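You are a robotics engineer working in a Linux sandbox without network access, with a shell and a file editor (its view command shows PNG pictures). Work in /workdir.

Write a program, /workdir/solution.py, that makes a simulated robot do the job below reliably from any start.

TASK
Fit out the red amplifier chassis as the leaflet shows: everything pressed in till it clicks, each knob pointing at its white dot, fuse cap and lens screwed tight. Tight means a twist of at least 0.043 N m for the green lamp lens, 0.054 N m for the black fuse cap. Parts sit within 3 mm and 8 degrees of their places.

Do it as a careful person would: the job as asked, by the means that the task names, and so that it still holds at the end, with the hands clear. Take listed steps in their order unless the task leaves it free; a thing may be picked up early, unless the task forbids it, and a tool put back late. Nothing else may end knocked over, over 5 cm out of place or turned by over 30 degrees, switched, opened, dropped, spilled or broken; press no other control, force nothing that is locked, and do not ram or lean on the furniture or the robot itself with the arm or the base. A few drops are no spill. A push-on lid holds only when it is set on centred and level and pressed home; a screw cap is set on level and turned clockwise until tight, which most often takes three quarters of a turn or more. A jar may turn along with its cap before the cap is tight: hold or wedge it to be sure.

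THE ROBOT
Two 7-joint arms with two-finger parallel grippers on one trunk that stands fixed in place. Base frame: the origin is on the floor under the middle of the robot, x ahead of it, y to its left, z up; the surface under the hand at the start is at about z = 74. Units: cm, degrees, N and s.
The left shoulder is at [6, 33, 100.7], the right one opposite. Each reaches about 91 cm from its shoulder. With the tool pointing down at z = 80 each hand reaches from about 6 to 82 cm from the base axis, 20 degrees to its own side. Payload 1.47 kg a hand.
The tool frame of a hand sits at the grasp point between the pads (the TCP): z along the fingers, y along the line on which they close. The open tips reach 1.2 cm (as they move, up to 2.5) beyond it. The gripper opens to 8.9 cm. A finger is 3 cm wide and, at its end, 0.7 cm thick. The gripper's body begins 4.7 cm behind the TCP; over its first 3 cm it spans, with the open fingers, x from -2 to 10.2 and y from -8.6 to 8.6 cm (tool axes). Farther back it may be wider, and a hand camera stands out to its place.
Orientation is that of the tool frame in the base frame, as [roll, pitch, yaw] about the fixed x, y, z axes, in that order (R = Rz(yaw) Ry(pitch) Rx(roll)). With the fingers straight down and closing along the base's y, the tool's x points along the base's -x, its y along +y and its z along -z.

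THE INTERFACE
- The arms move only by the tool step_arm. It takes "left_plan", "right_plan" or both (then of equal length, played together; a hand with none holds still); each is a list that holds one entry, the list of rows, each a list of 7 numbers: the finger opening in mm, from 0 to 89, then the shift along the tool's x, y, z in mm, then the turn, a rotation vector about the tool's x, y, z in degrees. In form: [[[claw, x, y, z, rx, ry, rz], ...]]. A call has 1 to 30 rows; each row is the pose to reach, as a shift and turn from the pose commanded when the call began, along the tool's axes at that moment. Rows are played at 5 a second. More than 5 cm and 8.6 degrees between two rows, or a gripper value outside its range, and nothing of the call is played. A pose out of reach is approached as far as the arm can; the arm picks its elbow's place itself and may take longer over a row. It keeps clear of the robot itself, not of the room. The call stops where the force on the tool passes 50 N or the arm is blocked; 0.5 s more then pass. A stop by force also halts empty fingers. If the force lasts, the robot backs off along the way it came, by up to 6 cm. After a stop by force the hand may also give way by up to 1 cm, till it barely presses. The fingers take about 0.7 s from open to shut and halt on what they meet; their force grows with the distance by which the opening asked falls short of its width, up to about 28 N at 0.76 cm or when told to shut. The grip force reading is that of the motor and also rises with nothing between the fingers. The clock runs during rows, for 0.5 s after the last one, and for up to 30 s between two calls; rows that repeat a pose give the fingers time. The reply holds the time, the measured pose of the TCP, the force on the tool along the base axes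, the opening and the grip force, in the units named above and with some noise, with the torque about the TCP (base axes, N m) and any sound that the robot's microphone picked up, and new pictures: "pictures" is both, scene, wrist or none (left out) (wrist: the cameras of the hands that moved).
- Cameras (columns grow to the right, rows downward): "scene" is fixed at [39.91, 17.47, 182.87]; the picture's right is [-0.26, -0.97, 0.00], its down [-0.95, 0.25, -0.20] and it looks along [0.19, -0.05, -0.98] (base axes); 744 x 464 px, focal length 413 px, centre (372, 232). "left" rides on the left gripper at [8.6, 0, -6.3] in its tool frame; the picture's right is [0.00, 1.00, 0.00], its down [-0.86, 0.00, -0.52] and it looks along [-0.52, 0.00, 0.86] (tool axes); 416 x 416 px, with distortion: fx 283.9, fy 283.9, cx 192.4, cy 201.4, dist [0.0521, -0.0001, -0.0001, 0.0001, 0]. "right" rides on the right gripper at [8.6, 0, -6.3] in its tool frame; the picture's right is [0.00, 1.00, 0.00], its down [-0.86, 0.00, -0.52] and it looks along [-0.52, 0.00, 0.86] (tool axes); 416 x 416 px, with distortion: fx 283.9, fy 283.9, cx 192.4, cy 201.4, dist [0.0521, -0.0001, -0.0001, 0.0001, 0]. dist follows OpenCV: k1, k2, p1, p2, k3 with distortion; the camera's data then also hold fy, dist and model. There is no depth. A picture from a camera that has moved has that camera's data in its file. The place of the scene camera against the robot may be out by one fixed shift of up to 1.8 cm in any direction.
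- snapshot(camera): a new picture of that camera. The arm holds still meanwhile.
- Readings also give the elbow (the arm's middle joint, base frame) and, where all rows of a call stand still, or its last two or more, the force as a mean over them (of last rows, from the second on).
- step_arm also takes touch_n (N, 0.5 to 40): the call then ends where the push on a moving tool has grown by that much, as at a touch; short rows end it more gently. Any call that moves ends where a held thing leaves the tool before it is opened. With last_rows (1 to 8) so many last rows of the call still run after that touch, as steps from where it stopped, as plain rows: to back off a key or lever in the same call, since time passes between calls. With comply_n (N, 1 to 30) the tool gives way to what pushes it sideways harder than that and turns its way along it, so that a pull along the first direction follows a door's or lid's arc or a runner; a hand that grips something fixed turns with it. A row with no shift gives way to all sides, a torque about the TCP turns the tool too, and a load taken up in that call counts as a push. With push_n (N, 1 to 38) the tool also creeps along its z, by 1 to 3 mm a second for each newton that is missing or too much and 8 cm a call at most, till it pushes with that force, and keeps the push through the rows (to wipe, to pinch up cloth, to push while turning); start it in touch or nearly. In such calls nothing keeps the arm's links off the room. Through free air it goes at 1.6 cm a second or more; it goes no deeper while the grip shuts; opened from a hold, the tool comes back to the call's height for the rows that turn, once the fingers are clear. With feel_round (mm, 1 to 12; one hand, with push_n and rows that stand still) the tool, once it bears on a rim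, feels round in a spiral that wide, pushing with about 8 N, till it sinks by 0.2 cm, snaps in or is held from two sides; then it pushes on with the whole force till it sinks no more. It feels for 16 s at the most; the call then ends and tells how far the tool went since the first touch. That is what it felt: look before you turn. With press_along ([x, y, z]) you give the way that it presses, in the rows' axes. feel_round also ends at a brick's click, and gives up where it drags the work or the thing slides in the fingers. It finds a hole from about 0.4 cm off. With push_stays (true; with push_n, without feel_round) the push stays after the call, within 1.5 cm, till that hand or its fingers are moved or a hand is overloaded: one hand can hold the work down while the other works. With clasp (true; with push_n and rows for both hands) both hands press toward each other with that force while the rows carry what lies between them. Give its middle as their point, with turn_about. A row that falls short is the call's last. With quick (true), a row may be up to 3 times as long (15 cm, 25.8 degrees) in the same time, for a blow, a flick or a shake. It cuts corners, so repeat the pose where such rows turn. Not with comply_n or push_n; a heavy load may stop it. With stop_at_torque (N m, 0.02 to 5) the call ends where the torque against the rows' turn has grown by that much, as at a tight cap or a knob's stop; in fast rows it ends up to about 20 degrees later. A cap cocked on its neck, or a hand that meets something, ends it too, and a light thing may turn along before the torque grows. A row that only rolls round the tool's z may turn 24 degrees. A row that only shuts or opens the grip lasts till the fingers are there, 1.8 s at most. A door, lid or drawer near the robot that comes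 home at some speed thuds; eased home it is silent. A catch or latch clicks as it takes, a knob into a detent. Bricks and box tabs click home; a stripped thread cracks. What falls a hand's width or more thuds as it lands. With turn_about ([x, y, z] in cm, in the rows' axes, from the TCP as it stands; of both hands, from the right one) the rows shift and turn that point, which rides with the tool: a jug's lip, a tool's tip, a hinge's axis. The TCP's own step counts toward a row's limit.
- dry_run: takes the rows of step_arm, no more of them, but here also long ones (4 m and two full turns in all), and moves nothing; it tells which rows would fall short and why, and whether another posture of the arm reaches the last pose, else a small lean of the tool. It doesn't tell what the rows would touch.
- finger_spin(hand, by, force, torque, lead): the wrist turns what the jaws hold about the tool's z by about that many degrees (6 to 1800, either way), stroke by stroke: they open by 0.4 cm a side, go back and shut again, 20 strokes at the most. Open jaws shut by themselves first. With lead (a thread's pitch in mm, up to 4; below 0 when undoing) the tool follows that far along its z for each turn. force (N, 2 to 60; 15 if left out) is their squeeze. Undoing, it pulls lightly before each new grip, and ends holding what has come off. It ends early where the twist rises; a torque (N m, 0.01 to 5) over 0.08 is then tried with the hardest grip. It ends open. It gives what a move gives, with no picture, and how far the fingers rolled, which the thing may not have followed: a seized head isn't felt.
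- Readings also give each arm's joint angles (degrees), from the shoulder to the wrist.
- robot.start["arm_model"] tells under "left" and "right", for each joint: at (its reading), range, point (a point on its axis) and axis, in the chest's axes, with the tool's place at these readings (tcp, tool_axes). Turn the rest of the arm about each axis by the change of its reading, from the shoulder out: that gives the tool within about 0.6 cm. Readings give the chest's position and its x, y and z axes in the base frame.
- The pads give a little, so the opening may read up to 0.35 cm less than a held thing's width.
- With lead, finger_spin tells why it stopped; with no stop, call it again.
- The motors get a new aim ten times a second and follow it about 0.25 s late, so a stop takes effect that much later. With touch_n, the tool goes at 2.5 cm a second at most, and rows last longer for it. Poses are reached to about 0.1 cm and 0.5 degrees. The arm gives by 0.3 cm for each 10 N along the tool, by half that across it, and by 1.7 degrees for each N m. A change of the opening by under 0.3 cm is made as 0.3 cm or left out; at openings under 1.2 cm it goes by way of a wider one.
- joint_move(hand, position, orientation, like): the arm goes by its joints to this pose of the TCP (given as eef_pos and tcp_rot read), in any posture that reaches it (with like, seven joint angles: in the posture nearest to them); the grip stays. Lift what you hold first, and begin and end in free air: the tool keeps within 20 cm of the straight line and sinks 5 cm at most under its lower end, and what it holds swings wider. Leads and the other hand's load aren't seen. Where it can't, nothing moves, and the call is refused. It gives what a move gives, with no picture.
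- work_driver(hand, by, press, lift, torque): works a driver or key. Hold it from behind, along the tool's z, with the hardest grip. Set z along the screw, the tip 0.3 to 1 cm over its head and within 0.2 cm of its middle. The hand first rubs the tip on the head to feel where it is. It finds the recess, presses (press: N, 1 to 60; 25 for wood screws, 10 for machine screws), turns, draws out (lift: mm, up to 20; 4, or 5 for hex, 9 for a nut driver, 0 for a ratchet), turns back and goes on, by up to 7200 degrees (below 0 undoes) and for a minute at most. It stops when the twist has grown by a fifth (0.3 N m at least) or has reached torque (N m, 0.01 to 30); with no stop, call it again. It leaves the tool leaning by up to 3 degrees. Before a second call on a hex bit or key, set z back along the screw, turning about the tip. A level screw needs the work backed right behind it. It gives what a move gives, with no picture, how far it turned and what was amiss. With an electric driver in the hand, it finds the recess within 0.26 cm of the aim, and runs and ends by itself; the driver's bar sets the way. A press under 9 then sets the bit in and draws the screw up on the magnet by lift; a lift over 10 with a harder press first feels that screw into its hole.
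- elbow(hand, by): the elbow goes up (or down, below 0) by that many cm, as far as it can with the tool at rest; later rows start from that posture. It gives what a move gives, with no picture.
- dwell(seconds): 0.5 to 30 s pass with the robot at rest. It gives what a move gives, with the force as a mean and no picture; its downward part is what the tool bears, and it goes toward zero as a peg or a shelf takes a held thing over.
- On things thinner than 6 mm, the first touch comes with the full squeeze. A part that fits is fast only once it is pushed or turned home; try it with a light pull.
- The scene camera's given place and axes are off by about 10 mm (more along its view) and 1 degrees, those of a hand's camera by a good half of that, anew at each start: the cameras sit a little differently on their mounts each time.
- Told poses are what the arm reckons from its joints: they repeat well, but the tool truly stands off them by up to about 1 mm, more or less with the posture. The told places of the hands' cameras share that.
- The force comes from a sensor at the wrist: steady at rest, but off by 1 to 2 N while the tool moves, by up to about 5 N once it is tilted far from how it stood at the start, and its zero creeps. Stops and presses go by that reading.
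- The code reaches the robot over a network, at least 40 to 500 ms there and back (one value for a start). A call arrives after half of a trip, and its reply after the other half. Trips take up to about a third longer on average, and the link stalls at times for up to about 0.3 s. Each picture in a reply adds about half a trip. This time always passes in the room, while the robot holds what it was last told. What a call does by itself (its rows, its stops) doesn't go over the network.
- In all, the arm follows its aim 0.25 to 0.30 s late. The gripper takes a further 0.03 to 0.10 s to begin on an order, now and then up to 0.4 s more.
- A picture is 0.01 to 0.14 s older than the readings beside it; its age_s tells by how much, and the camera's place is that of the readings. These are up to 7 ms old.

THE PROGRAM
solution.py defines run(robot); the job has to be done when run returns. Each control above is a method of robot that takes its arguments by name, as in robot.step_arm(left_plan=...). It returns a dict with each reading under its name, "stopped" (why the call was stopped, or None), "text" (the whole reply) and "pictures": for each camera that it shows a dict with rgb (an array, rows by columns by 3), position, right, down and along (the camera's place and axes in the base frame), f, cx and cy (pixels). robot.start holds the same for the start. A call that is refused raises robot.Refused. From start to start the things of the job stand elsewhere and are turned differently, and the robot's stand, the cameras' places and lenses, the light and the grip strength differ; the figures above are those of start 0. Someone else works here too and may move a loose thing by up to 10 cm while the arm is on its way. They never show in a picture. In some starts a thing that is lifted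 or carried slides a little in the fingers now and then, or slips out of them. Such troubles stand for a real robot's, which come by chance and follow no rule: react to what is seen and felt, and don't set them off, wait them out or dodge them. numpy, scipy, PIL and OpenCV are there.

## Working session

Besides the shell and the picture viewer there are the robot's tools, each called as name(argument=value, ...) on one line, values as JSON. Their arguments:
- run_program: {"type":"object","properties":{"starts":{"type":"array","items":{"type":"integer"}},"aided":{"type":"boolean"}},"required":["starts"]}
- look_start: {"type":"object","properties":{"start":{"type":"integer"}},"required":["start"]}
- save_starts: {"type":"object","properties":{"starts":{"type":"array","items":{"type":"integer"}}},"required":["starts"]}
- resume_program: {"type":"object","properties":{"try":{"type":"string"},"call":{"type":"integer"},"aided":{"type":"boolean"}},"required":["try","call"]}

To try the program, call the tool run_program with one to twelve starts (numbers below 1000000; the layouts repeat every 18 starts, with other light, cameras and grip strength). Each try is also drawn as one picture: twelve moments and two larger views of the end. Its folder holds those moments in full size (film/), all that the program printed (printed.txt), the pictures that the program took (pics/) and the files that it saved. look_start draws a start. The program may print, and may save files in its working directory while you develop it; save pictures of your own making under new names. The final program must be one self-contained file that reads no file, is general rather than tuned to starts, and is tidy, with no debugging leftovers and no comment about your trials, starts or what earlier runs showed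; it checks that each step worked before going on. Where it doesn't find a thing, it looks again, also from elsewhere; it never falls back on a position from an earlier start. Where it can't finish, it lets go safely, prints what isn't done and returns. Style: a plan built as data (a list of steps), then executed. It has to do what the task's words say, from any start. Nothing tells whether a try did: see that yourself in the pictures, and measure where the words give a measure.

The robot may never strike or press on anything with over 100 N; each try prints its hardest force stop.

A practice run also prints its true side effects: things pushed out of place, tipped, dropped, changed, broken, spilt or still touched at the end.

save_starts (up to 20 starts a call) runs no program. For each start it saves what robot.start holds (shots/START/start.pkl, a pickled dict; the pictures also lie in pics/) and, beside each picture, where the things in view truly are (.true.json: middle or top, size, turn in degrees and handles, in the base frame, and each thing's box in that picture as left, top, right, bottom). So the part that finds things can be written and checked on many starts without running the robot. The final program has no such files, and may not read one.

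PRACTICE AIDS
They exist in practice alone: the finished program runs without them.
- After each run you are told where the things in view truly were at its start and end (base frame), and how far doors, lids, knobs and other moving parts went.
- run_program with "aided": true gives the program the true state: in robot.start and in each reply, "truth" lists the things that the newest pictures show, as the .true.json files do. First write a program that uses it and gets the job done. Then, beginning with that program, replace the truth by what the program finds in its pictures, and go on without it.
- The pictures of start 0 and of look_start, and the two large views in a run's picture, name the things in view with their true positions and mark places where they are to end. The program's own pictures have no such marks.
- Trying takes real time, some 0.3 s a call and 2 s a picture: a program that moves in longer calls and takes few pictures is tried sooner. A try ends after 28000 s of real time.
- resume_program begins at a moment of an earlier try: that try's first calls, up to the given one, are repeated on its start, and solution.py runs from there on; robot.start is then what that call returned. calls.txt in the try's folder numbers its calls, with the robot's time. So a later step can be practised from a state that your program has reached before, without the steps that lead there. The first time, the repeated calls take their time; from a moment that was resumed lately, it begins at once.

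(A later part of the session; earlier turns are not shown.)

```bash
cd /workdir; cat mk.sh; wc -l src/*.py; cat src/d_hand.py
```

```text
cd /workdir; F="src/a_head.py src/b_robot.py src/c_things.py src/d_hand.py src/f_view.py src/g_parts.py src/h_eyes.py src/e_plan.py src/i_job.py"
if [ "$1" = final ]; then cat $F | grep -v '#L$' > solution.py; else cat $F src/x_log.py $(for f in "$@"; do echo src/$f.py; done) > solution.py; fi; python3 -m py_compile solution.py && rm -rf __pycache__
    88 src/a_head.py
   197 src/b_robot.py
   159 src/c_things.py
   235 src/d_hand.py
    26 src/e1.py
    16 src/e2.py
    22 src/e3.py
    16 src/e4.py
    17 src/e5.py
    73 src/e6.py
    12 src/e7.py
    20 src/e8.py
    29 src/e9.py
   326 src/e_plan.py
   183 src/f_view.py
   271 src/g_parts.py
   179 src/h_eyes.py
   293 src/i_job.py
     8 src/r.py
    41 src/x_exp.py
   131 src/x_hand.py
    47 src/x_kin.py
    69 src/x_lib.py
    32 src/x_log.py
  2490 total


# ---------------------------------------------------------------- moving a hand

class Hand:
    """One arm with its gripper: straight moves by rows, and swings by joints round the obstacles."""

    def __init__(self, robot, side, readings):
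        self.robot, self.side, self.readings = robot, side, readings
        self.arm = Arm(robot.start, side)
        self.opening = min(self.gap, 8.9)
        self.load = np.zeros((0, 4))
        self.other, self.clicked = None, False
        self.random = np.random.default_rng(0)

    def read(self, name):
        return np.array(self.readings[f"{self.side}_{name}"], float)

    @property
    def pose(self):
        return pose(self.read("eef_pos"), Rotation.from_euler("xyz", self.read("tcp_rot"), degrees=True).as_matrix())

    @property
    def joints(self):
        return self.read("joint angles")

    @property
    def gap(self):
        return float(self.read("finger_gap"))

    def call(self, control, **arguments):
        self.readings.update(getattr(self.robot, control)(**arguments))
        heard = self.readings["text"].partition("heard:")[2].partition("\n")[0]
        self.clicked |= "snap" in heard or "click" in heard
        if heard: log('    heard', heard[:80])  #L
        return not self.readings["stopped"]

    def play(self, shifts, turns, **options):
        """One call of rows, given in cm and degrees along the tool's axes; False where it was stopped."""
        rows = np.c_[np.full(len(shifts), 10.0 * self.opening), 10 * np.array(shifts), turns]
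        return self.call("step_arm", **{f"{self.side}_plan": [rows.tolist()]}, **options)

    def move(self, target, step=2.0, **options):
        """Goes straight to the target; False where it was stopped on the way."""
        for _ in range(6):
            change = inverse(self.pose) @ target
            shift, spin = change[:3, 3], rotvec(change[:3, :3])
            rows = int(max(np.linalg.norm(shift) / step, np.linalg.norm(spin) / 6)) + 1
            share = np.arange(1, min(rows, 30) + 1)[:, None] / rows
            if not self.play(share * shift, share * spin, **options):
                return False
            if rows <= 30:
                break
        return True

    def shift(self, by, step=2.0, **options):
        return self.move(shifted(self.pose, by), step, **options)

    def approach(self, target, step, touch):
        """Goes straight toward the target until it touches something; tells how far short it ends."""
        short = np.inf
        for _ in range(4):
            before = short
            arrived = self.move(target, step, touch_n=touch)
            short = apart(self.pose, target)[0]
            if arrived or before - short < 0.15:
                break
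        return short

    def grip(self, opening):
        """Drives the fingers toward this opening and tells where they halt."""
        self.opening = float(np.clip(opening, 0, 8.9))
        self.play(np.zeros((4, 3)), np.zeros((4, 3)))
        return self.gap

    def wrench(self, readings=3):
        """Force and torque on the tool at rest, along its own axes."""
        taken = []
        for _ in range(readings):
            self.call("dwell", seconds=0.5)
            taken.append([self.read("wrist_force"), self.read("ft_torque")])
        return np.mean(taken, 0) @ self.pose[:3, :3]

    def force(self, zero):
        """The force on the tool, in the base frame, over that of the wrench zero."""
        return self.read("wrist_force") - self.pose[:3, :3] @ zero[0]

    def bear_down(self, zero, centre):
        """Presses a little harder, straight down over this point."""
        aside = 0.02 * self.force(zero) + 0.5 * (centre - self.pose[:3, 3])
        self.shift((*aside[:2], -0.25), 0.15)

    def ease(self, zero):
        """Gives way until the tool no longer presses on anything."""
        for _ in range(12):
            if np.linalg.norm(self.force(zero)) < 4:
                break
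            self.shift(0.025 * self.force(zero), 0.3)

    def turn_down(self, axis, degrees, **options):
        """Turns clockwise about the upright through this point; False where it was stopped."""
        start, rows = self.pose, int(np.ceil(abs(degrees) / 2))
        pivot = apply(inverse(start), (*axis[:2], start[2, 3]))
        turns = np.outer(np.arange(1, rows + 1) * -degrees / rows, start[2, :3])
        return self.play(np.zeros((rows, 3)), turns, turn_about=pivot.tolist(), **options)

    def feel_in(self, force, radius):
        """Presses straight down, feeling round for the hole."""
        self.play(np.zeros((3, 3)), np.zeros((3, 3)), push_n=force, feel_round=10 * radius,
                  press_along=(-self.pose[2, :3]).tolist())

    def clearance(self, q, solids, gap=None, load=None):
        """The least gap between the arm, the hand or its load and anything else, for a batch of postures."""
        links, tools = self.arm.spheres(q)
        hand = hand_spheres(self.gap if gap is None else gap)
        spheres = np.r_[hand, self.load if load is None else load]
        radii = ARM_SPHERES[:, 4]
        room = np.minimum(solids.clearance(links, radii) - 1.0, solids.clearance(carried(tools, spheres), spheres[:, 3]))
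        front = np.concatenate([links[:, -4:], carried(tools, hand[-24:])], 1)
        front_radii = np.r_[radii[-4:], hand[-24:, 3]]
        column = np.broadcast_to(self.arm.shoulder - np.outer((0, 9, 18), Z), (len(links), 3, 3))
        own = sphere_gaps(front, front_radii, np.concatenate([links[:, :7], column], 1), np.r_[radii[:7], 8, 7, 7])
        far_links, far_tool = self.other.arm.spheres(self.other.joints)
        far = np.concatenate([far_links, carried(far_tool, hand[-24:])], 1)
        other = sphere_gaps(np.concatenate([links, front], 1), np.r_[radii, front_radii], far, np.r_[radii, hand[-24:, 3]])
        return np.minimum(room, np.minimum(own - 1, other - 5))

    def posture(self, poses, solids, gap=None, margin=0.0):
        """The best posture at the first pose from which rows lead through the others, or None."""
        arm, now = self.arm, self.joints
        q, reached = arm.solve(np.r_[arm.seeds(poses[0]), [now]], poses[0], 50)
        q = q[reached]
        if not len(q):
            return None
        way, fine = arm.follow(q, poses)
        flat = way.reshape(-1, 7)
        agility = arm.agility(flat).reshape(len(q), -1).min(1)
        clear = self.clearance(flat, Solids(), gap, np.zeros((0, 4)))
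        clear = np.minimum(clear, solids.clearance(arm.spheres(flat)[0], ARM_SPHERES[:, 4]) - 1.5)
        clear = clear.reshape(len(q), -1).min(1)
        fine &= (agility > (2.5 if len(poses) > 1 else 1.0)) & (clear > margin)
        cost = (4 * np.maximum(0, 1 - agility / 5) - 0.5 * np.minimum(clear, 2) + np.abs(q - now).sum(1) / 200
                + np.abs(q[:, [2, 4, 6]]).max(1) / 100 + np.abs(q[:, 2]) / 100)
        return q[np.argmin(np.where(fine, cost, np.inf))] if fine.any() else None

    def route(self, goal, groups):
        """Postures between which the joints may run evenly to the goal: two trees grown toward each other."""
        start = self.joints
        ends = [self.clearance(np.array([start, goal]), group) for group in groups]

        def free(a, b):
            q = np.linspace(a, b, int(np.abs(a - b).max() / 1.5) + 2)
            slack = np.abs(q[:, None] - [start, goal]).max(2) / 10 - 0.15
            return all((self.clearance(q, group) >= np.minimum((end + slack).min(1), 1.8)).all() for group, end in zip(groups, ends))

        if free(start, goal):
            return [goal]
        trees = [[(start, None)], [(goal, None)]]
        low = np.maximum(np.minimum(start, goal) - 40, self.arm.low)
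        high = np.minimum(np.maximum(start, goal) + 40, self.arm.high)
        for n in range(1500):
            aim = self.random.uniform(low, high)
            near = min(trees[n % 2], key=lambda node: np.linalg.norm(node[0] - aim))
            new = near[0] + (aim - near[0]) * min(1, self.random.uniform(5, 25) / np.abs(aim - near[0]).max())
            if not free(near[0], new):
                continue
            trees[n % 2].append((new, near))
            meet = min(trees[1 - n % 2], key=lambda node: np.linalg.norm(node[0] - new))
            if free(new, meet[0]):
                halves = []
                for node in ((new, near), meet)[::1 - 2 * (n % 2)]:
                    halves.append([])
                    while node:
                        halves[-1].append(node[0])
                        node = node[1]
                way, out = halves[0][::-1] + halves[1], []
                while len(way) > 1:
                    way = way[next(k for k in range(len(way) - 1, 0, -1) if k == 1 or free(way[0], way[k])):]
                    out.append(way[0])
                return out
        raise Trouble("no free way for the arm")

    def climb(self, groups):
        """Goes straight up out of a tight place, as far as that helps."""
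        q, rooms = self.joints, []
        for height in range(15):
            way, fine = self.arm.follow(q, [shifted(self.arm.forward(self.joints)[0], height * Z)])
            q, room = way[0, 0], np.array([self.clearance(way[0], group)[0] for group in groups])
            if height and (not fine[0] or self.arm.agility(q)[0] < 2 or room[0] < min(rooms[0][0] - 0.2, 1)):
                break
            rooms.append(room)
        least = np.min(rooms, 1)
        height = np.argmax(least >= min(1.5, least.max() - 0.2))
        if height:
            self.shift(height * Z, 1.5)

    def swing(self, goal, *groups):
        """Goes to a posture, round the first group of solids and as far as may be round the others."""
        if np.abs(goal - self.joints).max() > 3:
            self.climb(groups)
        for q in self.route(goal, groups):
            self.run_joints(q)

    def run_joints(self, goal, splits=0):
        """One leg of a route, in pieces that keep the tool near a straight line."""
        start = self.joints
        tools = self.arm.forward(np.linspace(start, goal, 9))
        track = tools[:, :3, 3]
        bow = np.linalg.norm(track - np.linspace(track[0], track[-1], 9), axis=1).max()
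        sag = min(track[0, 2], track[-1, 2]) - track[:, 2].min()
        if splits > 4 or (bow < 8 and sag < 2 and np.abs(goal - start).max() < 100):
            try:
                arrived = self.call("joint_move", hand=self.side, position=track[-1].tolist(), like=goal.tolist(),
                                    orientation=Rotation.from_matrix(tools[-1, :3, :3]).as_euler("xyz", True).tolist())
            except self.robot.Refused:
                arrived = self.move(tools[-1]) if splits > 3 else None
            if arrived:
                return
            if arrived is not None:
                raise Trouble("the arm was stopped on its way")
        self.run_joints((start + goal) / 2, splits + 1)
        self.run_joints(goal, splits + 1)

    def go(self, poses, *groups):
        """Swings to the first of these poses that it can take; False if there is none."""
        solids = sum(groups, Solids())
        spheres = np.r_[hand_spheres(self.gap), self.load]
        poses = np.array(poses)
        fine = self.arm.within_reach(poses) & (solids.clearance(carried(poses, spheres), spheres[:, 3]) > 1.5)
        for T in poses[fine]:
            q = self.posture([T], solids)
            if q is not None:
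                self.swing(q, *groups)
                return True
        return False
```

```bash
cd /workdir; cat src/a_head.py src/b_robot.py
```

```text
"""Fits out the amplifier chassis as its leaflet shows. Lengths are in cm, angles in degrees."""
from contextlib import suppress
from dataclasses import dataclass

import cv2
import numpy as np
from scipy import ndimage
from scipy.optimize import least_squares
from scipy.spatial.transform import Rotation

HANDS = ("left", "right")
X, Y, Z = np.eye(3)


class Trouble(Exception):
    """A step did not go as planned."""


# ---------------------------------------------------------------- geometry

def unit(v):
    v = np.asarray(v, float)
    return v / np.linalg.norm(v, axis=-1, keepdims=True)


def turn(axis, degrees):
    return Rotation.from_rotvec(np.asarray(axis, float) * degrees, degrees=True).as_matrix()


def rotvec(R):
    return Rotation.from_matrix(R).as_rotvec(degrees=True)


def pose(p=(0, 0, 0), R=None):
    T = np.eye(4)
    T[:3, 3] = p
    if R is not None:
        T[:3, :3] = R
    return T


def inverse(T):
    return pose(-T[:3, :3].T @ T[:3, 3], T[:3, :3].T)


def apply(T, points):
    return np.asarray(points, float) @ T[:3, :3].T + T[:3, 3]


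def shifted(T, d):
    return pose(T[:3, 3] + d, T[:3, :3])


def between(A, B, t):
    """The pose at the fraction t of the straight way from A to B."""
    w = rotvec(A[:3, :3].T @ B[:3, :3])
    return pose(A[:3, 3] + t * (B[:3, 3] - A[:3, 3]), A[:3, :3] @ turn(w, t))


def apart(A, B):
    """Distance and angle between two poses."""
    return np.linalg.norm(A[:3, 3] - B[:3, 3]), np.linalg.norm(rotvec(A[:3, :3].T @ B[:3, :3]))


def along(p, axis):
    """A pose at p with its z along the axis and its y level."""
    z = unit(axis)
    y = Y if abs(z[2]) > 0.9 else unit(np.cross(Z, z))
    x = unit(np.cross(y, z))
    return pose(p, np.c_[x, np.cross(z, x), z])


def heading(v):
    return np.degrees(np.arctan2(v[1], v[0]))


def level(degrees):
    return np.array([np.cos(np.radians(degrees)), np.sin(np.radians(degrees)), 0.0])


def wrap(degrees):
    return (degrees + 180.0) % 360.0 - 180.0


def pointing(yaw, lean=0.0, roll=0.0):
    """Tool axes: fingers down, leant toward the heading yaw, camera ahead of them at roll 0."""
    return turn(Z, yaw) @ turn(Y, -lean) @ np.diag([1.0, -1.0, -1.0]) @ turn(Z, roll)


# ---------------------------------------------------------------- the robot's body

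# Spheres round the left arm with all joints at zero: link, offset from the shoulder, radius.
ARM_SPHERES = np.array([
    (1, 0, -7.5, 1, 6.3), (1, 0, -7.5, 10, 6.2), (1, 0, -1, 11, 5.8), (1, 0, 0, 17, 5.2),
    (2, 0.5, 0, 23, 5.3), (2, 5.3, -2.5, 29.3, 5.8), (3, 5.3, 6, 29.3, 5.8), (3, 1.4, 6, 33.7, 5.4),
    (3, -2.5, 6, 38, 5.7), (3, -2.5, 0, 38.5, 5.4), (3, -2.5, 0, 44, 4.8),
    (4, -2.5, 0.5, 49, 4.7), (4, -2.5, 4, 53, 3.4), (4, -2.5, 6.5, 56.5, 3.1), (4, -2.5, 6.8, 60, 3.5),
    (4, -2.5, 5.5, 63.5, 4.5), (5, -2.5, -1.5, 63.5, 5.0), (5, -6.5, 0, 64.8, 4.9),
    (5, -9.8, 0, 64.3, 5.0), (5, -10.1, 0, 68.5, 4.4)])
CAMERA_IN_TOOL = pose((8.6, 0, -6.3), np.c_[Y, unit((-0.8562, 0, -0.5166)), unit((-0.5166, 0, 0.8562))])
PAD_LENGTH = 3.8
BODY = 40               # the hand's spheres from this one on lie behind the pads


def tip_reach(gap):
    """How far the finger tips stand beyond the TCP at this opening."""
    return np.sqrt(5.5 ** 2 - (gap / 2 - 0.9) ** 2) - 3.0


def hand_spheres(gap):
    """Spheres (x, y, z, radius) that fill the gripper and its camera, in tool axes."""
    tip, half = tip_reach(gap), gap / 2
    swing = np.arcsin((half - 0.9) / 5.5) + 0.3
    out = [(x * (1.55 - r), s * (half + r), tip - back, r) for s in (-1, 1) for x in (-1, -0.33, 0.33, 1)
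           for back, r in ((0.35, 0.35), (0.95, 0.4), (1.7, 0.5), (2.5, 0.52), (3.3, 0.55))]
    for s in (-1, 1):
        out += [(x, s * (half + 1.1), tip - 4.5, 0.8) for x in (-0.8, 0.8)]
        out += [(x, s * (half / 2 + 1.5), tip / 2 - 6.0, 0.8) for x in (-0.8, 0.8)]
        out += [(0, s * (half + 2.5), tip - 6.0, 1.0),
                (0, s * (3.5 + 5.3 * np.sin(swing)), -9.06 + 5.3 * np.cos(swing), 0.9)]
    out += [(x, y, -5.6, 1.0) for x in (-1.1, 1.1) for y in np.linspace(-4, 4, 6)]
    for z, r in ((-7.3, 2.5), (-10, 3.0), (-12.7, 3.5)):
        out += [(0, y * (5.2 - r), z, r) for y in (-1, 0, 1)]
    out += [(0, 0, -16.5, 4.2), (0, 4.6, -16.3, 1.5), (0, -4.6, -16.3, 1.5),
            (9.3, 0, -7.4, 2.2), (7, 0, -9.2, 0.9), (5, 0, -10.6, 0.9)]
    out += [(-5.1, y, z, 1.6) for y in (-0.9, 0.9) for z in (-8.3, -10.3)]
    return np.array(out)


class Arm:
    """Kinematics of one arm; every method takes a batch of postures."""

    def __init__(self, start, side):
        model = start["arm_model"][side]
        points, axes = np.array(model["point"], float), unit(model["axis"])
        tool = pose(model["tcp"], np.array(model["tool_axes"], float).T)
        for j, angle in enumerate(model["at"]):
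            R = turn(axes[j], -angle)
            back = pose(points[j] - R @ points[j], R)
            points[j + 1:], axes[j + 1:] = apply(back, points[j + 1:]), axes[j + 1:] @ R.T
            tool = back @ tool
        chest = np.array(start["chest position"], float)
        self.points, self.axes = points + chest, np.round(axes)
        self.tool = pose(tool[:3, 3] + chest, np.round(tool[:3, :3]))
        self.shoulder = self.points[0]
        self.mirror = 1 if side == "left" else -1
        self.low, self.high = (np.array(model["range"], float) + [6, -6]).T
        self.low[3] = 24.0
        self.link = ARM_SPHERES[:, 0].astype(int)
        self.centres = ARM_SPHERES[:, 1:4] * [1, self.mirror, 1] + self.shoulder
        self.cross = np.array([np.cross(np.eye(3), a) for a in self.axes])

    def frames(self, q):
        q = np.radians(np.atleast_2d(q))[..., None, None]
        step = np.tile(np.eye(4), (len(q), 7, 1, 1))
        step[..., :3, :3] += np.sin(q) * self.cross + (1 - np.cos(q)) * (self.cross @ self.cross)
        step[..., :3, 3] = self.points - (step[..., :3, :3] @ self.points[..., None])[..., 0]
        for j in range(1, 7):
            step[:, j] = step[:, j - 1] @ step[:, j]
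        return step

    def forward(self, q):
        return self.frames(q)[:, 6] @ self.tool

    def spheres(self, q):
        """Centres of the arm's spheres, and the tool's poses."""
        F = self.frames(q)
        L = F[:, self.link]
        return (L[..., :3, :3] @ self.centres[..., None])[..., 0] + L[..., :3, 3], F[:, 6] @ self.tool

    def jacobian(self, F):
        axes = (F[..., :3, :3] @ self.axes[..., None])[..., 0]
        points = (F[..., :3, :3] @ self.points[..., None])[..., 0] + F[..., :3, 3]
        tip = (F[:, 6] @ self.tool)[:, None, :3, 3]
        return np.concatenate([np.cross(axes, tip - points), 20 * axes], 2)

    def agility(self, q):
        """How far the postures are from a singular one."""
        return np.linalg.svd(self.jacobian(self.frames(q)), compute_uv=False)[:, -1]

    def solve(self, q, target, rounds=40):
        """Postures near q that put the tool at the target(s), and whether each got there."""
        q = np.array(np.atleast_2d(q), float)
        target = np.broadcast_to(target, (len(q), 4, 4))
        miss = np.full(len(q), np.inf)
        live = np.arange(len(q))
        for _ in range(rounds):
            F = self.frames(q[live])
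            T, goal = F[:, 6] @ self.tool, target[live]
            spin = Rotation.from_matrix(goal[:, :3, :3] @ T[:, :3, :3].transpose(0, 2, 1)).as_rotvec()
            error = np.c_[goal[:, :3, 3] - T[:, :3, 3], 20 * spin]
            miss[live] = np.linalg.norm(error, axis=1)
            going = miss[live] > 0.01
            if not going.any():
                break
            live, J, error = live[going], self.jacobian(F[going]), error[going]
            error *= np.minimum(1, 12 / miss[live])[:, None]
            change = J @ np.linalg.solve(J.transpose(0, 2, 1) @ J + 0.4 * np.eye(6), error[..., None])
            q[live] = np.clip(q[live] + np.degrees(change[..., 0]), self.low, self.high)
        return q, miss < 0.05

    def follow(self, q, poses):
        """The postures that rows through these poses lead to, and whether all were reached."""
        q = np.atleast_2d(q)
        way, fine = [], np.ones(len(q), bool)
        for T in poses:
            nxt, reached = self.solve(q, T, 12)
            fine &= reached & (np.abs(nxt - q).max(1) < 25)
            q = nxt
            way.append(q)
        return np.stack(way, 1), fine

    def seeds(self, target):
        """Elbow-up postures to start from, with the wrist bent either way."""
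        wrist = target[:3, 3] - 24.7 * target[:3, 2] - self.shoulder
        base = -self.mirror * heading(wrist)
        reach = np.clip(np.linalg.norm(wrist), 25, 64)
        lift, bend = np.interp(reach, [25, 45, 64], [-40, 5, 60]), np.interp(reach, [25, 45, 64], [140, 110, 40])
        return np.array([(base + a, lift, -1.3 * a, bend, j5, j6, j7)
                         for a in (-50, -25, 0, 25, 50) for j5, j6 in ((0, 50), (0, -40), (-110, 40), (110, 40))
                         for j7 in (-90, 90)])

    def within_reach(self, targets):
        """A quick test that leaves out poses which no posture can reach."""
        z = targets[:, :3, 2]
        d = targets[:, :3, 3] - 24.67 * z - self.shoulder
        axial = (d * z).sum(1)
        radial = np.sqrt(np.maximum((d * d).sum(1) - axial ** 2, 0))
        return np.hypot(radial - 7.6, axial) < 64.6


# ---------------------------------------------------------------- obstacles

class Solids:
    """Boxes (pose, half sizes) and cylinders (pose of the middle, radius, half length)."""

    def __init__(self, boxes=(), cylinders=()):
        self.boxes, self.cylinders = list(boxes), list(cylinders)

    def __add__(self, other):
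        return Solids(self.boxes + other.boxes, self.cylinders + other.cylinders)

    def clearance(self, centres, radii):
        """The least gap between the solids and each of a batch of sphere sets."""
        least = np.full(len(centres), 4.0)
        centres = centres.astype(np.float32)
        middle = centres.mean(1)
        span = np.linalg.norm(centres - middle[:, None], axis=2).max(1) + radii.max()
        for T, *size in self.boxes + self.cylinders:
            near = np.flatnonzero(self.distance(middle, T, size) - span < least)
            if len(near):
                gaps = (self.distance(centres[near], T, size) - radii).min(1)
                least[near] = np.minimum(least[near], gaps)
        return least

    @staticmethod
    def distance(points, T, size):
        local = (points - T[:3, 3].astype(np.float32)) @ T[:3, :3].astype(np.float32)
        x, y, z = np.abs(local[..., 0]), np.abs(local[..., 1]), np.abs(local[..., 2])
        if len(size) == 1:
            out = [x - float(size[0][0]), y - float(size[0][1]), z - float(size[0][2])]
        else:
            out = [np.hypot(x, y) - float(size[0]), z - float(size[1])]
        outside = np.sqrt(sum(np.maximum(o, 0) ** 2 for o in out))
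        return outside + np.minimum(np.maximum.reduce(out), 0)


def box(low, high, frame=np.eye(4)):
    low, high = np.array(low, float), np.array(high, float)
    return frame @ pose((low + high) / 2), (high - low) / 2


def cylinder(frame, radius, bottom, top):
    return frame @ pose((0, 0, (bottom + top) / 2)), radius, (top - bottom) / 2


def carried(poses, spheres):
    """Centres of spheres given in tool axes, for a batch of tool poses."""
    return spheres[:, :3] @ poses[:, :3, :3].transpose(0, 2, 1) + poses[:, None, :3, 3]



def sphere_gaps(a, a_radii, b, b_radii):
    """The least gap between two batches of sphere sets."""
    return (np.linalg.norm(a[:, :, None] - b[:, None], axis=3) - a_radii[:, None] - b_radii).min((1, 2))
```

```bash
cd /workdir; cat src/c_things.py src/h_eyes.py
```

```text
# ---------------------------------------------------------------- the things of the job

@dataclass(frozen=True, eq=False)
class Kind:
    """A kind of part. Its frame lies at the middle of its foot, with z up its axis."""
    name: str
    count: int
    outline: tuple          # (height, radius) from the foot to the top
    width: float            # where the pads take it
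    lows: tuple             # heights for the pads' lowest corner when it stands
    middles: tuple = ()     # heights for the middle of the pads when it lies
    rest: tuple = ()        # lying: height of the foot's middle, and slope of the axis
    holes: tuple = ()       # its holes in the rack, along the bench's y
    pins: float = 0.0       # how far its foot goes into such a hole

    @property
    def length(self):
        return self.outline[-1][0]

    @property
    def girth(self):
        """The width that open fingers have to pass."""
        return max(self.width, 2 * max(r for z, r in self.outline if z > min(self.lows)))

    @property
    def spheres(self):
        """Spheres (x, y, z, radius) that fill it."""
        heights, radii = np.array(self.outline).T
        z = np.linspace(0.4, self.length - 0.4, int(self.length) + 1)
        r = np.minimum(np.interp(z, heights, radii), np.minimum(z, self.length - z))
        body = np.c_[0 * z, 0 * z, z, r]
        return np.r_[body, [(0, 1.4, 1.5, 0.45), (0, -0.7, 1.4, 0.6)]] if self is KNOB else body


CAPACITOR = Kind("filter capacitor", 1, ((0, 0.95), (1.1, 0.95), (1.1, 1.55), (1.8, 1.55), (1.8, 1.75), (7.3, 1.75)),
                 3.5, (3.4, 4.4), (4.2, 5.2), (1.75, 0), (5.25,), 1.1)
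RECTIFIER = Kind("rectifier valve", 1, ((0, 0.95), (1.1, 0.95), (1.1, 1.65), (3.3, 1.65), (3.3, 1.5), (6.3, 1.95),
                                        (9.2, 1.45), (10.0, 1.0), (10.4, 0)),
                 3.9, (4.6,), (6.3,), (1.57, 2.8), (11.8,), 1.1)
OUTPUT = Kind("output valve", 2, ((0, 0.95), (1.1, 0.95), (1.1, 1.6), (3.2, 1.6), (3.2, 1.47), (7.6, 1.47),
                                  (8.3, 1.0), (8.6, 0)),
              2.95, (3.8, 4.8), (5.2, 6.0), (1.64, -1.6), (18.4, 25.0), 1.1)
PREAMP = Kind("preamp valve", 3, ((0, 0.6), (0.75, 0.6), (0.75, 1.03), (4.7, 1.03), (5.7, 0)),
              2.0, (1.9, 2.8), (3.0, 3.7), (1.0, 0), (31.1, 36.3, 41.5), 0.75)
CAN = Kind("shielding can", 3, ((0, 1.35), (6.2, 1.35)), 2.7, (2.4, 3.6), (3.4, 4.4), (1.35, 0))
FUSE = Kind("fuse", 1, ((0, 0.32), (3.2, 0.32)), 0.63, (2.0,), (2.4,), (0.32, 0), (0.0,), 1.6)
LENS = Kind("lamp lens", 1, ((0, 1.02), (0.7, 1.02), (0.7, 0.8), (1.2, 0.8), (1.7, 0.4)), 2.0, (0.17,))
CAP = Kind("fuse cap", 1, ((0, 1.03), (2.0, 1.03), (2.4, 0.9)), 2.0, (0.7, 1.25), (1.4,), (1.03, 0))
KNOB = Kind("knob", 5, ((0, 0.95), (0.9, 0.7), (2.0, 0.6)), 1.2, (1.2,))
KINDS = (CAPACITOR, RECTIFIER, OUTPUT, PREAMP, CAN, FUSE, LENS, CAP, KNOB)


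@dataclass(eq=False)
class Part:
    kind: Kind
    frame: np.ndarray
    fitted: bool = False

    @property
    def stands(self):
        return self.frame[2, 2] > 0.8

    @property
    def middle(self):
        return apply(self.frame, (0, 0, self.kind.length / 2))

    def solids(self):
        if self.kind is KNOB:
            return Solids([box((-0.6, -1.27, 0.8), (0.6, 1.8, 2), self.frame)], [cylinder(self.frame, 0.95, 0, 0.8)])
        outline = self.kind.outline
        return Solids((), [cylinder(self.frame, max(r, s), a, b)
                           for (a, r), (b, s) in zip(outline, outline[1:]) if b > a])


def lying(kind, place, yaw):
    """The frame of a part that lies on a level top with its middle over place and its top toward yaw."""
    height, slope = kind.rest
    R = turn(Z, yaw) @ turn(Y, 90 - slope)
    return pose(np.asarray(place) - level(yaw) * kind.length / 2 + height * Z, R)


@dataclass(frozen=True)
class Step:
    """One step of the leaflet; seat is where the part's foot ends, in the chassis's frame."""
    name: str
    kind: Kind
    seat: tuple
    travel: float           # from the first touch to the seat
    way: str = "press"      # press till it clicks, drop in, or screw
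    torque: float = 0.0     # N m at which a screwed part is tight


RACK_TOP = 1.6
DECK = 5.8
VALVE_ROW, CONTROL_ROW = 0.6, -6.3
PREAMPS = (-18.0, -11.8, -5.6)
SHAFTS = (-18.5, -12.9, -7.3, -1.7, 3.9)
OCTALS = ((-16.5, 6.9), (17.5, VALVE_ROW), (9.5, VALVE_ROW), (2.0, VALVE_ROW))
LAMP, FUSE_HOLDER = (11.0, CONTROL_ROW), (17.5, CONTROL_ROW)
CHASSIS = ((-22, -10, 0), (22, 10, DECK))
TRANSFORMERS = ((-2.3, 7.3), (13.7, 7.3))

PLAN = [
    Step("filter capacitor", CAPACITOR, (*OCTALS[0], 6.0), 1.1),
    Step("rectifier valve", RECTIFIER, (*OCTALS[1], 6.0), 1.1),
    *[Step(f"output valve {n}", OUTPUT, (*at, 6.0), 1.1) for n, at in enumerate(OCTALS[2:], 1)],
    *[Step(f"preamp valve {n}", PREAMP, (x, VALVE_ROW, 5.95), 0.75) for n, x in enumerate(PREAMPS, 1)],
    *[Step(f"shielding can {n}", CAN, (x, VALVE_ROW, 5.95), 5.7) for n, x in enumerate(PREAMPS, 1)],
    Step("fuse", FUSE, (*FUSE_HOLDER, 5.85), 1.9, "drop"),
    Step("lamp lens", LENS, (*LAMP, 6.05), 1.25, "screw", 0.043),
    Step("fuse cap", CAP, (*FUSE_HOLDER, 7.05), 2.1, "screw", 0.054),
    *[Step(f"knob {n}", KNOB, (x, CONTROL_ROW, 6.1), 1.05) for n, x in enumerate(SHAFTS, 1)],
]

# The bench top and the rack, in the bench's frame: on the top, under the fuse's hole of the rack.
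BENCH = ((-11.5, -13.5, -4), (76, 56.5, 0))
RACK = ((-2.07, -1.68, 0), (2.07, 44.03, RACK_TOP))


class World:
    """What is known of the workplace."""

    def __init__(self, bench, chassis):
        self.bench, self.chassis, self.parts = bench, chassis, []
        self.reserved = Solids()        # where the chassis is about to go

    def room(self):
        boxes = [BENCH, RACK, ((-90, 57, -74), (90, 90, 150)), ((-13, -90, -74), (90, -14.5, 70)),
                 ((36, -14, 0), (76, 57, 30))]
        return Solids([box(*b, self.bench) for b in boxes] + [box((-20, -48, 60), (17, 48, 74))])

    def bare_chassis(self):
        boxes = [CHASSIS, ((9, 6, DECK), (18.4, 8.6, 11)), ((9.8, 4.9, DECK), (17.6, 9.7, 10.3)),
                 ((-5.8, 6, DECK), (1.2, 8.6, 9.8)), ((-5.2, 4.9, DECK), (0.6, 9.7, 9.3))]
        posts = [(at, 1.75, 7.1) for at in OCTALS] + [((x, VALVE_ROW), 1.1, 6.7) for x in PREAMPS]
        posts += [((x, CONTROL_ROW), 0.3, 7.15) for x in SHAFTS]
        posts += [(LAMP, 0.7, 6.55), (LAMP, 0.35, 7.3), (FUSE_HOLDER, 1.1, 7.1), (FUSE_HOLDER, 0.66, 7.75)]
        return Solids([box(*b, self.chassis) for b in boxes],
                      [cylinder(self.chassis @ pose((*at, 0)), r, DECK, top) for at, r, top in posts])

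    def solids(self, without=()):
        return sum((p.solids() for p in self.parts if p not in without), self.room() + self.bare_chassis())

    def seat(self, step):
        return self.chassis @ pose(step.seat)

    def move_chassis(self, frame):
        for part in self.parts:
            if part.fitted:
                part.frame = frame @ inverse(self.chassis) @ part.frame
        self.chassis = frame

    def holes(self, kind):
        return [self.bench @ pose((0, y, RACK_TOP - kind.pins)) for y in kind.holes]

    def loose(self, kind=None):
        return [p for p in self.parts if not p.fitted and kind in (None, p.kind)]


# ---------------------------------------------------------------- looking

SURFACE = 74.0
# Until the bench has been seen, everything low ahead of the robot and everything off to its sides counts as solid.
UNSEEN = Solids([box((37, -90, 0), (150, 90, SURFACE + 14)), box((-90, 49, 0), (150, 90, 200)),
                 box((37, -90, 0), (150, -14, 150)), box((-20, -48, 60), (17, 48, SURFACE))])
# Place along the dials, distance, lean, bearing and roll of the views that calibrate the camera.
CALIBRATION = ((-7, 25, 0, 0, 0), (0, 24, 0, 0, 60), (-13, 22, 15, 0, 120), (-3, 22, 35, 0, 60), (-15, 22, 40, 0, 0),
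               (-9, 22, 35, 0, -60), (-2, 22, 15, 0, -120), (-14, 24, 0, 0, -60), (1, 22, 30, 0, 0))
# Places on the bench top that a survey looks at, and those that it adds where a part is still missing.
SURVEY = ((22, -8), (12, -8), (4, -8), (-6, -8), (-6, 4), (4, 8), (-6, 16), (4, 22), (-6, 28), (4, 36), (-6, 39),
          (-6, 50), (4, 50), (14, 50), (24, 50))
WIDER_SURVEY = ((32, 50), (32, 35), (32, 20), (32, 5), (32, -8), (18, -3), (10, 2), (9, 14), (9, 28), (10, 42), (0, 46),
                (-9, 34), (-9, 10), (0, -4))


class Eyes:
    """Finds things with the camera of the working hand."""

    def __init__(self, hand):
        self.hand, self.mount, self.world = hand, np.eye(4), None

    def picture(self):
        self.hand.call("dwell", seconds=0.8)
        self.hand.call("snapshot", camera=self.hand.side)
        keep(self)  #L
        return self.hand.readings["pictures"][self.hand.side]

    def scan(self, on_chassis=False):
        picture, hand = self.picture(), self.hand
        return Scan(picture, self.mount, self.world, hand.pose, np.r_[hand_spheres(hand.gap), hand.load], on_chassis)

    def aim(self, point, groups, distance, lean=0.0, bearing=0.0, roll=0.0):
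        """Takes the camera to the free viewpoint nearest to the one asked; bearing 0 looks away from the shoulder."""
        outward = heading(point - self.hand.arm.shoulder)
        wish = pointing(outward + bearing, lean)[:, 2]
        ways = [(bearing, lean), (0, 0)] + [(b, a) for a in (12, 24, 36, 48) for b in range(0, 360, 45)]
        ranked = []
        for b, a in ways:
            axes = pointing(outward + b, a)
            cost = np.degrees(np.arccos(min(1, axes[:, 2] @ wish)))
            ranked += [(cost + abs(r) / 4, pose(point - distance * axes[:, 2], axes @ turn(Z, 90 + b + roll + r)))
                       for r in range(-180, 180, 30)]
        return self.hand.go([camera @ inverse(CAMERA_IN_TOOL) for _, camera in sorted(ranked, key=lambda r: r[0])], *groups)

    def unsurveyed(self):
        """The known solids, and the whole bench top taken as full of parts."""
        return [self.world.solids(), Solids([box((BENCH[0][0], -14, 0), (40, 57, 11), self.world.bench)])]

    def overview(self, groups):
        """Views of the whole bench, one after the other."""
        for x, y in ((66, 16), (72, 28), (72, 2), (56, 16)):
            if self.aim(np.array([x, y, SURFACE]), groups, 55, 20, 15):
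                yield View(self.picture(), self.mount)

    def find_bench(self):
        for view in self.overview([UNSEEN]):
            chassis, red = find_pattern(view, view.red, chassis_pattern(), SURFACE, np.arange(0, 360, 6))
            bench, wood = find_pattern(view, view.wood, rack_pattern(), SURFACE, np.arange(-20, 21, 4))
            log('overview', round(red, 2), round(wood, 2))  #L
            if red > 0.55 and wood > 0.42:
                self.world = World(bench, chassis)
                if self.calibrate():
                    view.camera = view.told @ self.mount
                    self.world.bench = find_pattern(view, view.wood, rack_pattern(), self.world.chassis[2, 3], np.arange(-20, 21, 4))[0]
                    return self.world
        raise Trouble("the chassis or the rack is not to be found")

    def calibrate(self):
        """Learns how the camera sits, and where the chassis is, from the dots of the dials."""
        world = self.world
        views = [View(self.picture(), self.mount) for x, *view in CALIBRATION
                 if self.aim(apply(world.chassis, (x, CONTROL_ROW, DECK)), self.unsurveyed(), *view)]
        for reach in (2.6, 0.5):
            fit = fit_dots(views, world.chassis, self.mount, reach, calibrate=True)
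            if fit is None:
                return False
            world.chassis, self.mount = fit
            for view in views:
                view.camera = view.told @ self.mount
        log('mount', self.mount[:3, 3], rotvec(self.mount[:3, :3]), 'chassis', world.chassis[:3, 3], heading(world.chassis[:3, 0]).round(2), choff(world))  #L
        return True

    def locate_chassis(self, moved=False):
        """Checks where the chassis stands, and looks for it afresh where it is not there."""
        world = self.world
        for search_first in (False, True):
            if search_first:
                view = next(self.overview(self.unsurveyed() + [UNSEEN]), None)
                found = view and find_pattern(view, view.red, chassis_pattern(), world.chassis[2, 3], np.arange(0, 360, 6))
                if not found or found[1] < 0.4:
                    break
                world.move_chassis(found[0])
                moved = True
            views, fit = [], None
            for x, lean, roll in ((-7, 10, 0), (-2, 25, 50), (-12, 25, -50), (-7, 0, 120)):
                if self.aim(apply(world.chassis, (x, CONTROL_ROW, DECK)), self.unsurveyed(), 26, lean, 0, roll):
                    views.append(View(self.picture(), self.mount))
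                    fit = fit_dots(views, world.chassis, self.mount, 1.5)
                    log('  chassis', fit and ((fit[0] - world.chassis)[:2, 3], round(apart(fit[0], world.chassis)[1], 2)), choff(world))  #L
                    if fit and not moved and np.less(apart(fit[0], world.chassis), (0.15, 0.4)).all():
                        return
            if fit:
                world.move_chassis(fit[0])
                return
        raise Trouble("the chassis is not to be found")

    def survey(self):
        """Finds all the loose parts anew."""
        world, scans = self.world, []
        for places, lean in ((SURVEY, 0), (WIDER_SURVEY, 15)):
            scans += [self.scan() for x, y in places if self.aim(apply(world.bench, (x, y, 0)), self.unsurveyed(), 27, lean)]
            if not world.parts:
                world.bench = fit_edges(RACK_EDGES, world.bench, scans, 0.6)
                log('bench', world.bench[:3, 3], heading(world.bench[:3, 0]).round(2))  #L
            world.parts = [part for part in world.parts if part.fitted] + find_parts(world, scans)
            if len(world.parts) == len(PLAN):
                break
        for can in world.loose(CAN):
            if not can.stands:
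                self.tell_ends(can)

    def tell_ends(self, can):
        """Looks at a lying can's ends and turns its frame round where the foot is not the open one."""
        vote = 0.0
        ends = [(apply(can.frame, (0, 0, z)), way) for z, way in ((0, -1), (CAN.length, 1))]
        for centre, way in sorted(ends, key=lambda end: np.linalg.norm(end[0] - self.hand.arm.shoulder)):
            outward = way * can.frame[:3, 2]
            bearing = heading(-outward) - heading(centre - self.hand.arm.shoulder)
            if self.aim(centre, self.unsurveyed(), 24, 36, bearing):
                scan = self.scan()
                if unit(scan.camera[:3, 3] - centre) @ outward > 0.25:
                    vote += way * closed_end(scan, centre, outward)
            if abs(vote) > 0.3:
                break
        log('   can ends', round(vote, 2))  #L
        if vote < 0:
            can.frame = can.frame @ pose(CAN.length * Z, turn(X, 180))

    def confirm(self, part, scans, least=0.65):
        """Refines the frame of a loose part; Trouble where the scans do not show it there."""
        frame, score = polish(part.kind, part.frame, scans)
        belief = score / USUAL[part.kind][int(part.stands)]
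        log('  confirm', round(belief, 2), (Part(part.kind, frame).middle - part.middle)[:2], round(apart(frame, part.frame)[1], 1), off(Part(part.kind, frame)))  #L
        if belief < least:
            raise Trouble(f"the {part.kind.name} is not where it was")
        part.frame = frame

    def examine(self, part):
        """Looks closely at a loose part from above, from two sides."""
        lean = 25 if part.stands and part.kind.length > 3 else 10
        scans = [self.scan() for roll in (-30, 30) if self.aim(part.middle, [self.world.solids()], 22, lean, 2 * roll, roll)]
        self.confirm(part, scans)
        return scans

    def still_there(self, part, scans):
        """A last look at a part from just over it, and from the sides again where that leaves a doubt."""
        seen, scan = part.frame, self.scan()
        if sample(scan.open, scan.project(apply(seen, part.kind.spheres[:, :3]))).mean() < 0.7 or scan.camera[2, 2] > -0.55:
            return True
        frame, score = polish(part.kind, seen, [scan])
        log('  last look', round(score / USUAL[part.kind][int(part.stands)], 2), np.round(apart(frame, seen), 2))  #L
        if score < 0.5 * USUAL[part.kind][int(part.stands)] or apart(frame, seen)[0] > 0.5:
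            return False
        self.confirm(part, scans + [scan])
        return True

    def inspect(self, step):
        """Looks at a seat, from up to three sides; Trouble unless the step's part sits there as it should."""
        seat = self.world.seat(step)
        for bearing in (0, 70, -70):
            if self.aim(apply(seat, (0, 0, step.kind.length / 2)), self.unsurveyed(), 23, 25, bearing):
                frame, score = polish(step.kind, seat, [self.scan(on_chassis=True)])
                log('  inspect', f'#{len(PICS) - 1}', round(score, 2), np.round(apart(frame, seat), 2))  #L
                if score > SEATED[step.kind] and apart(frame, seat)[1] < 5:
                    return
        raise Trouble(f"the {step.name} does not sit in its place")
```

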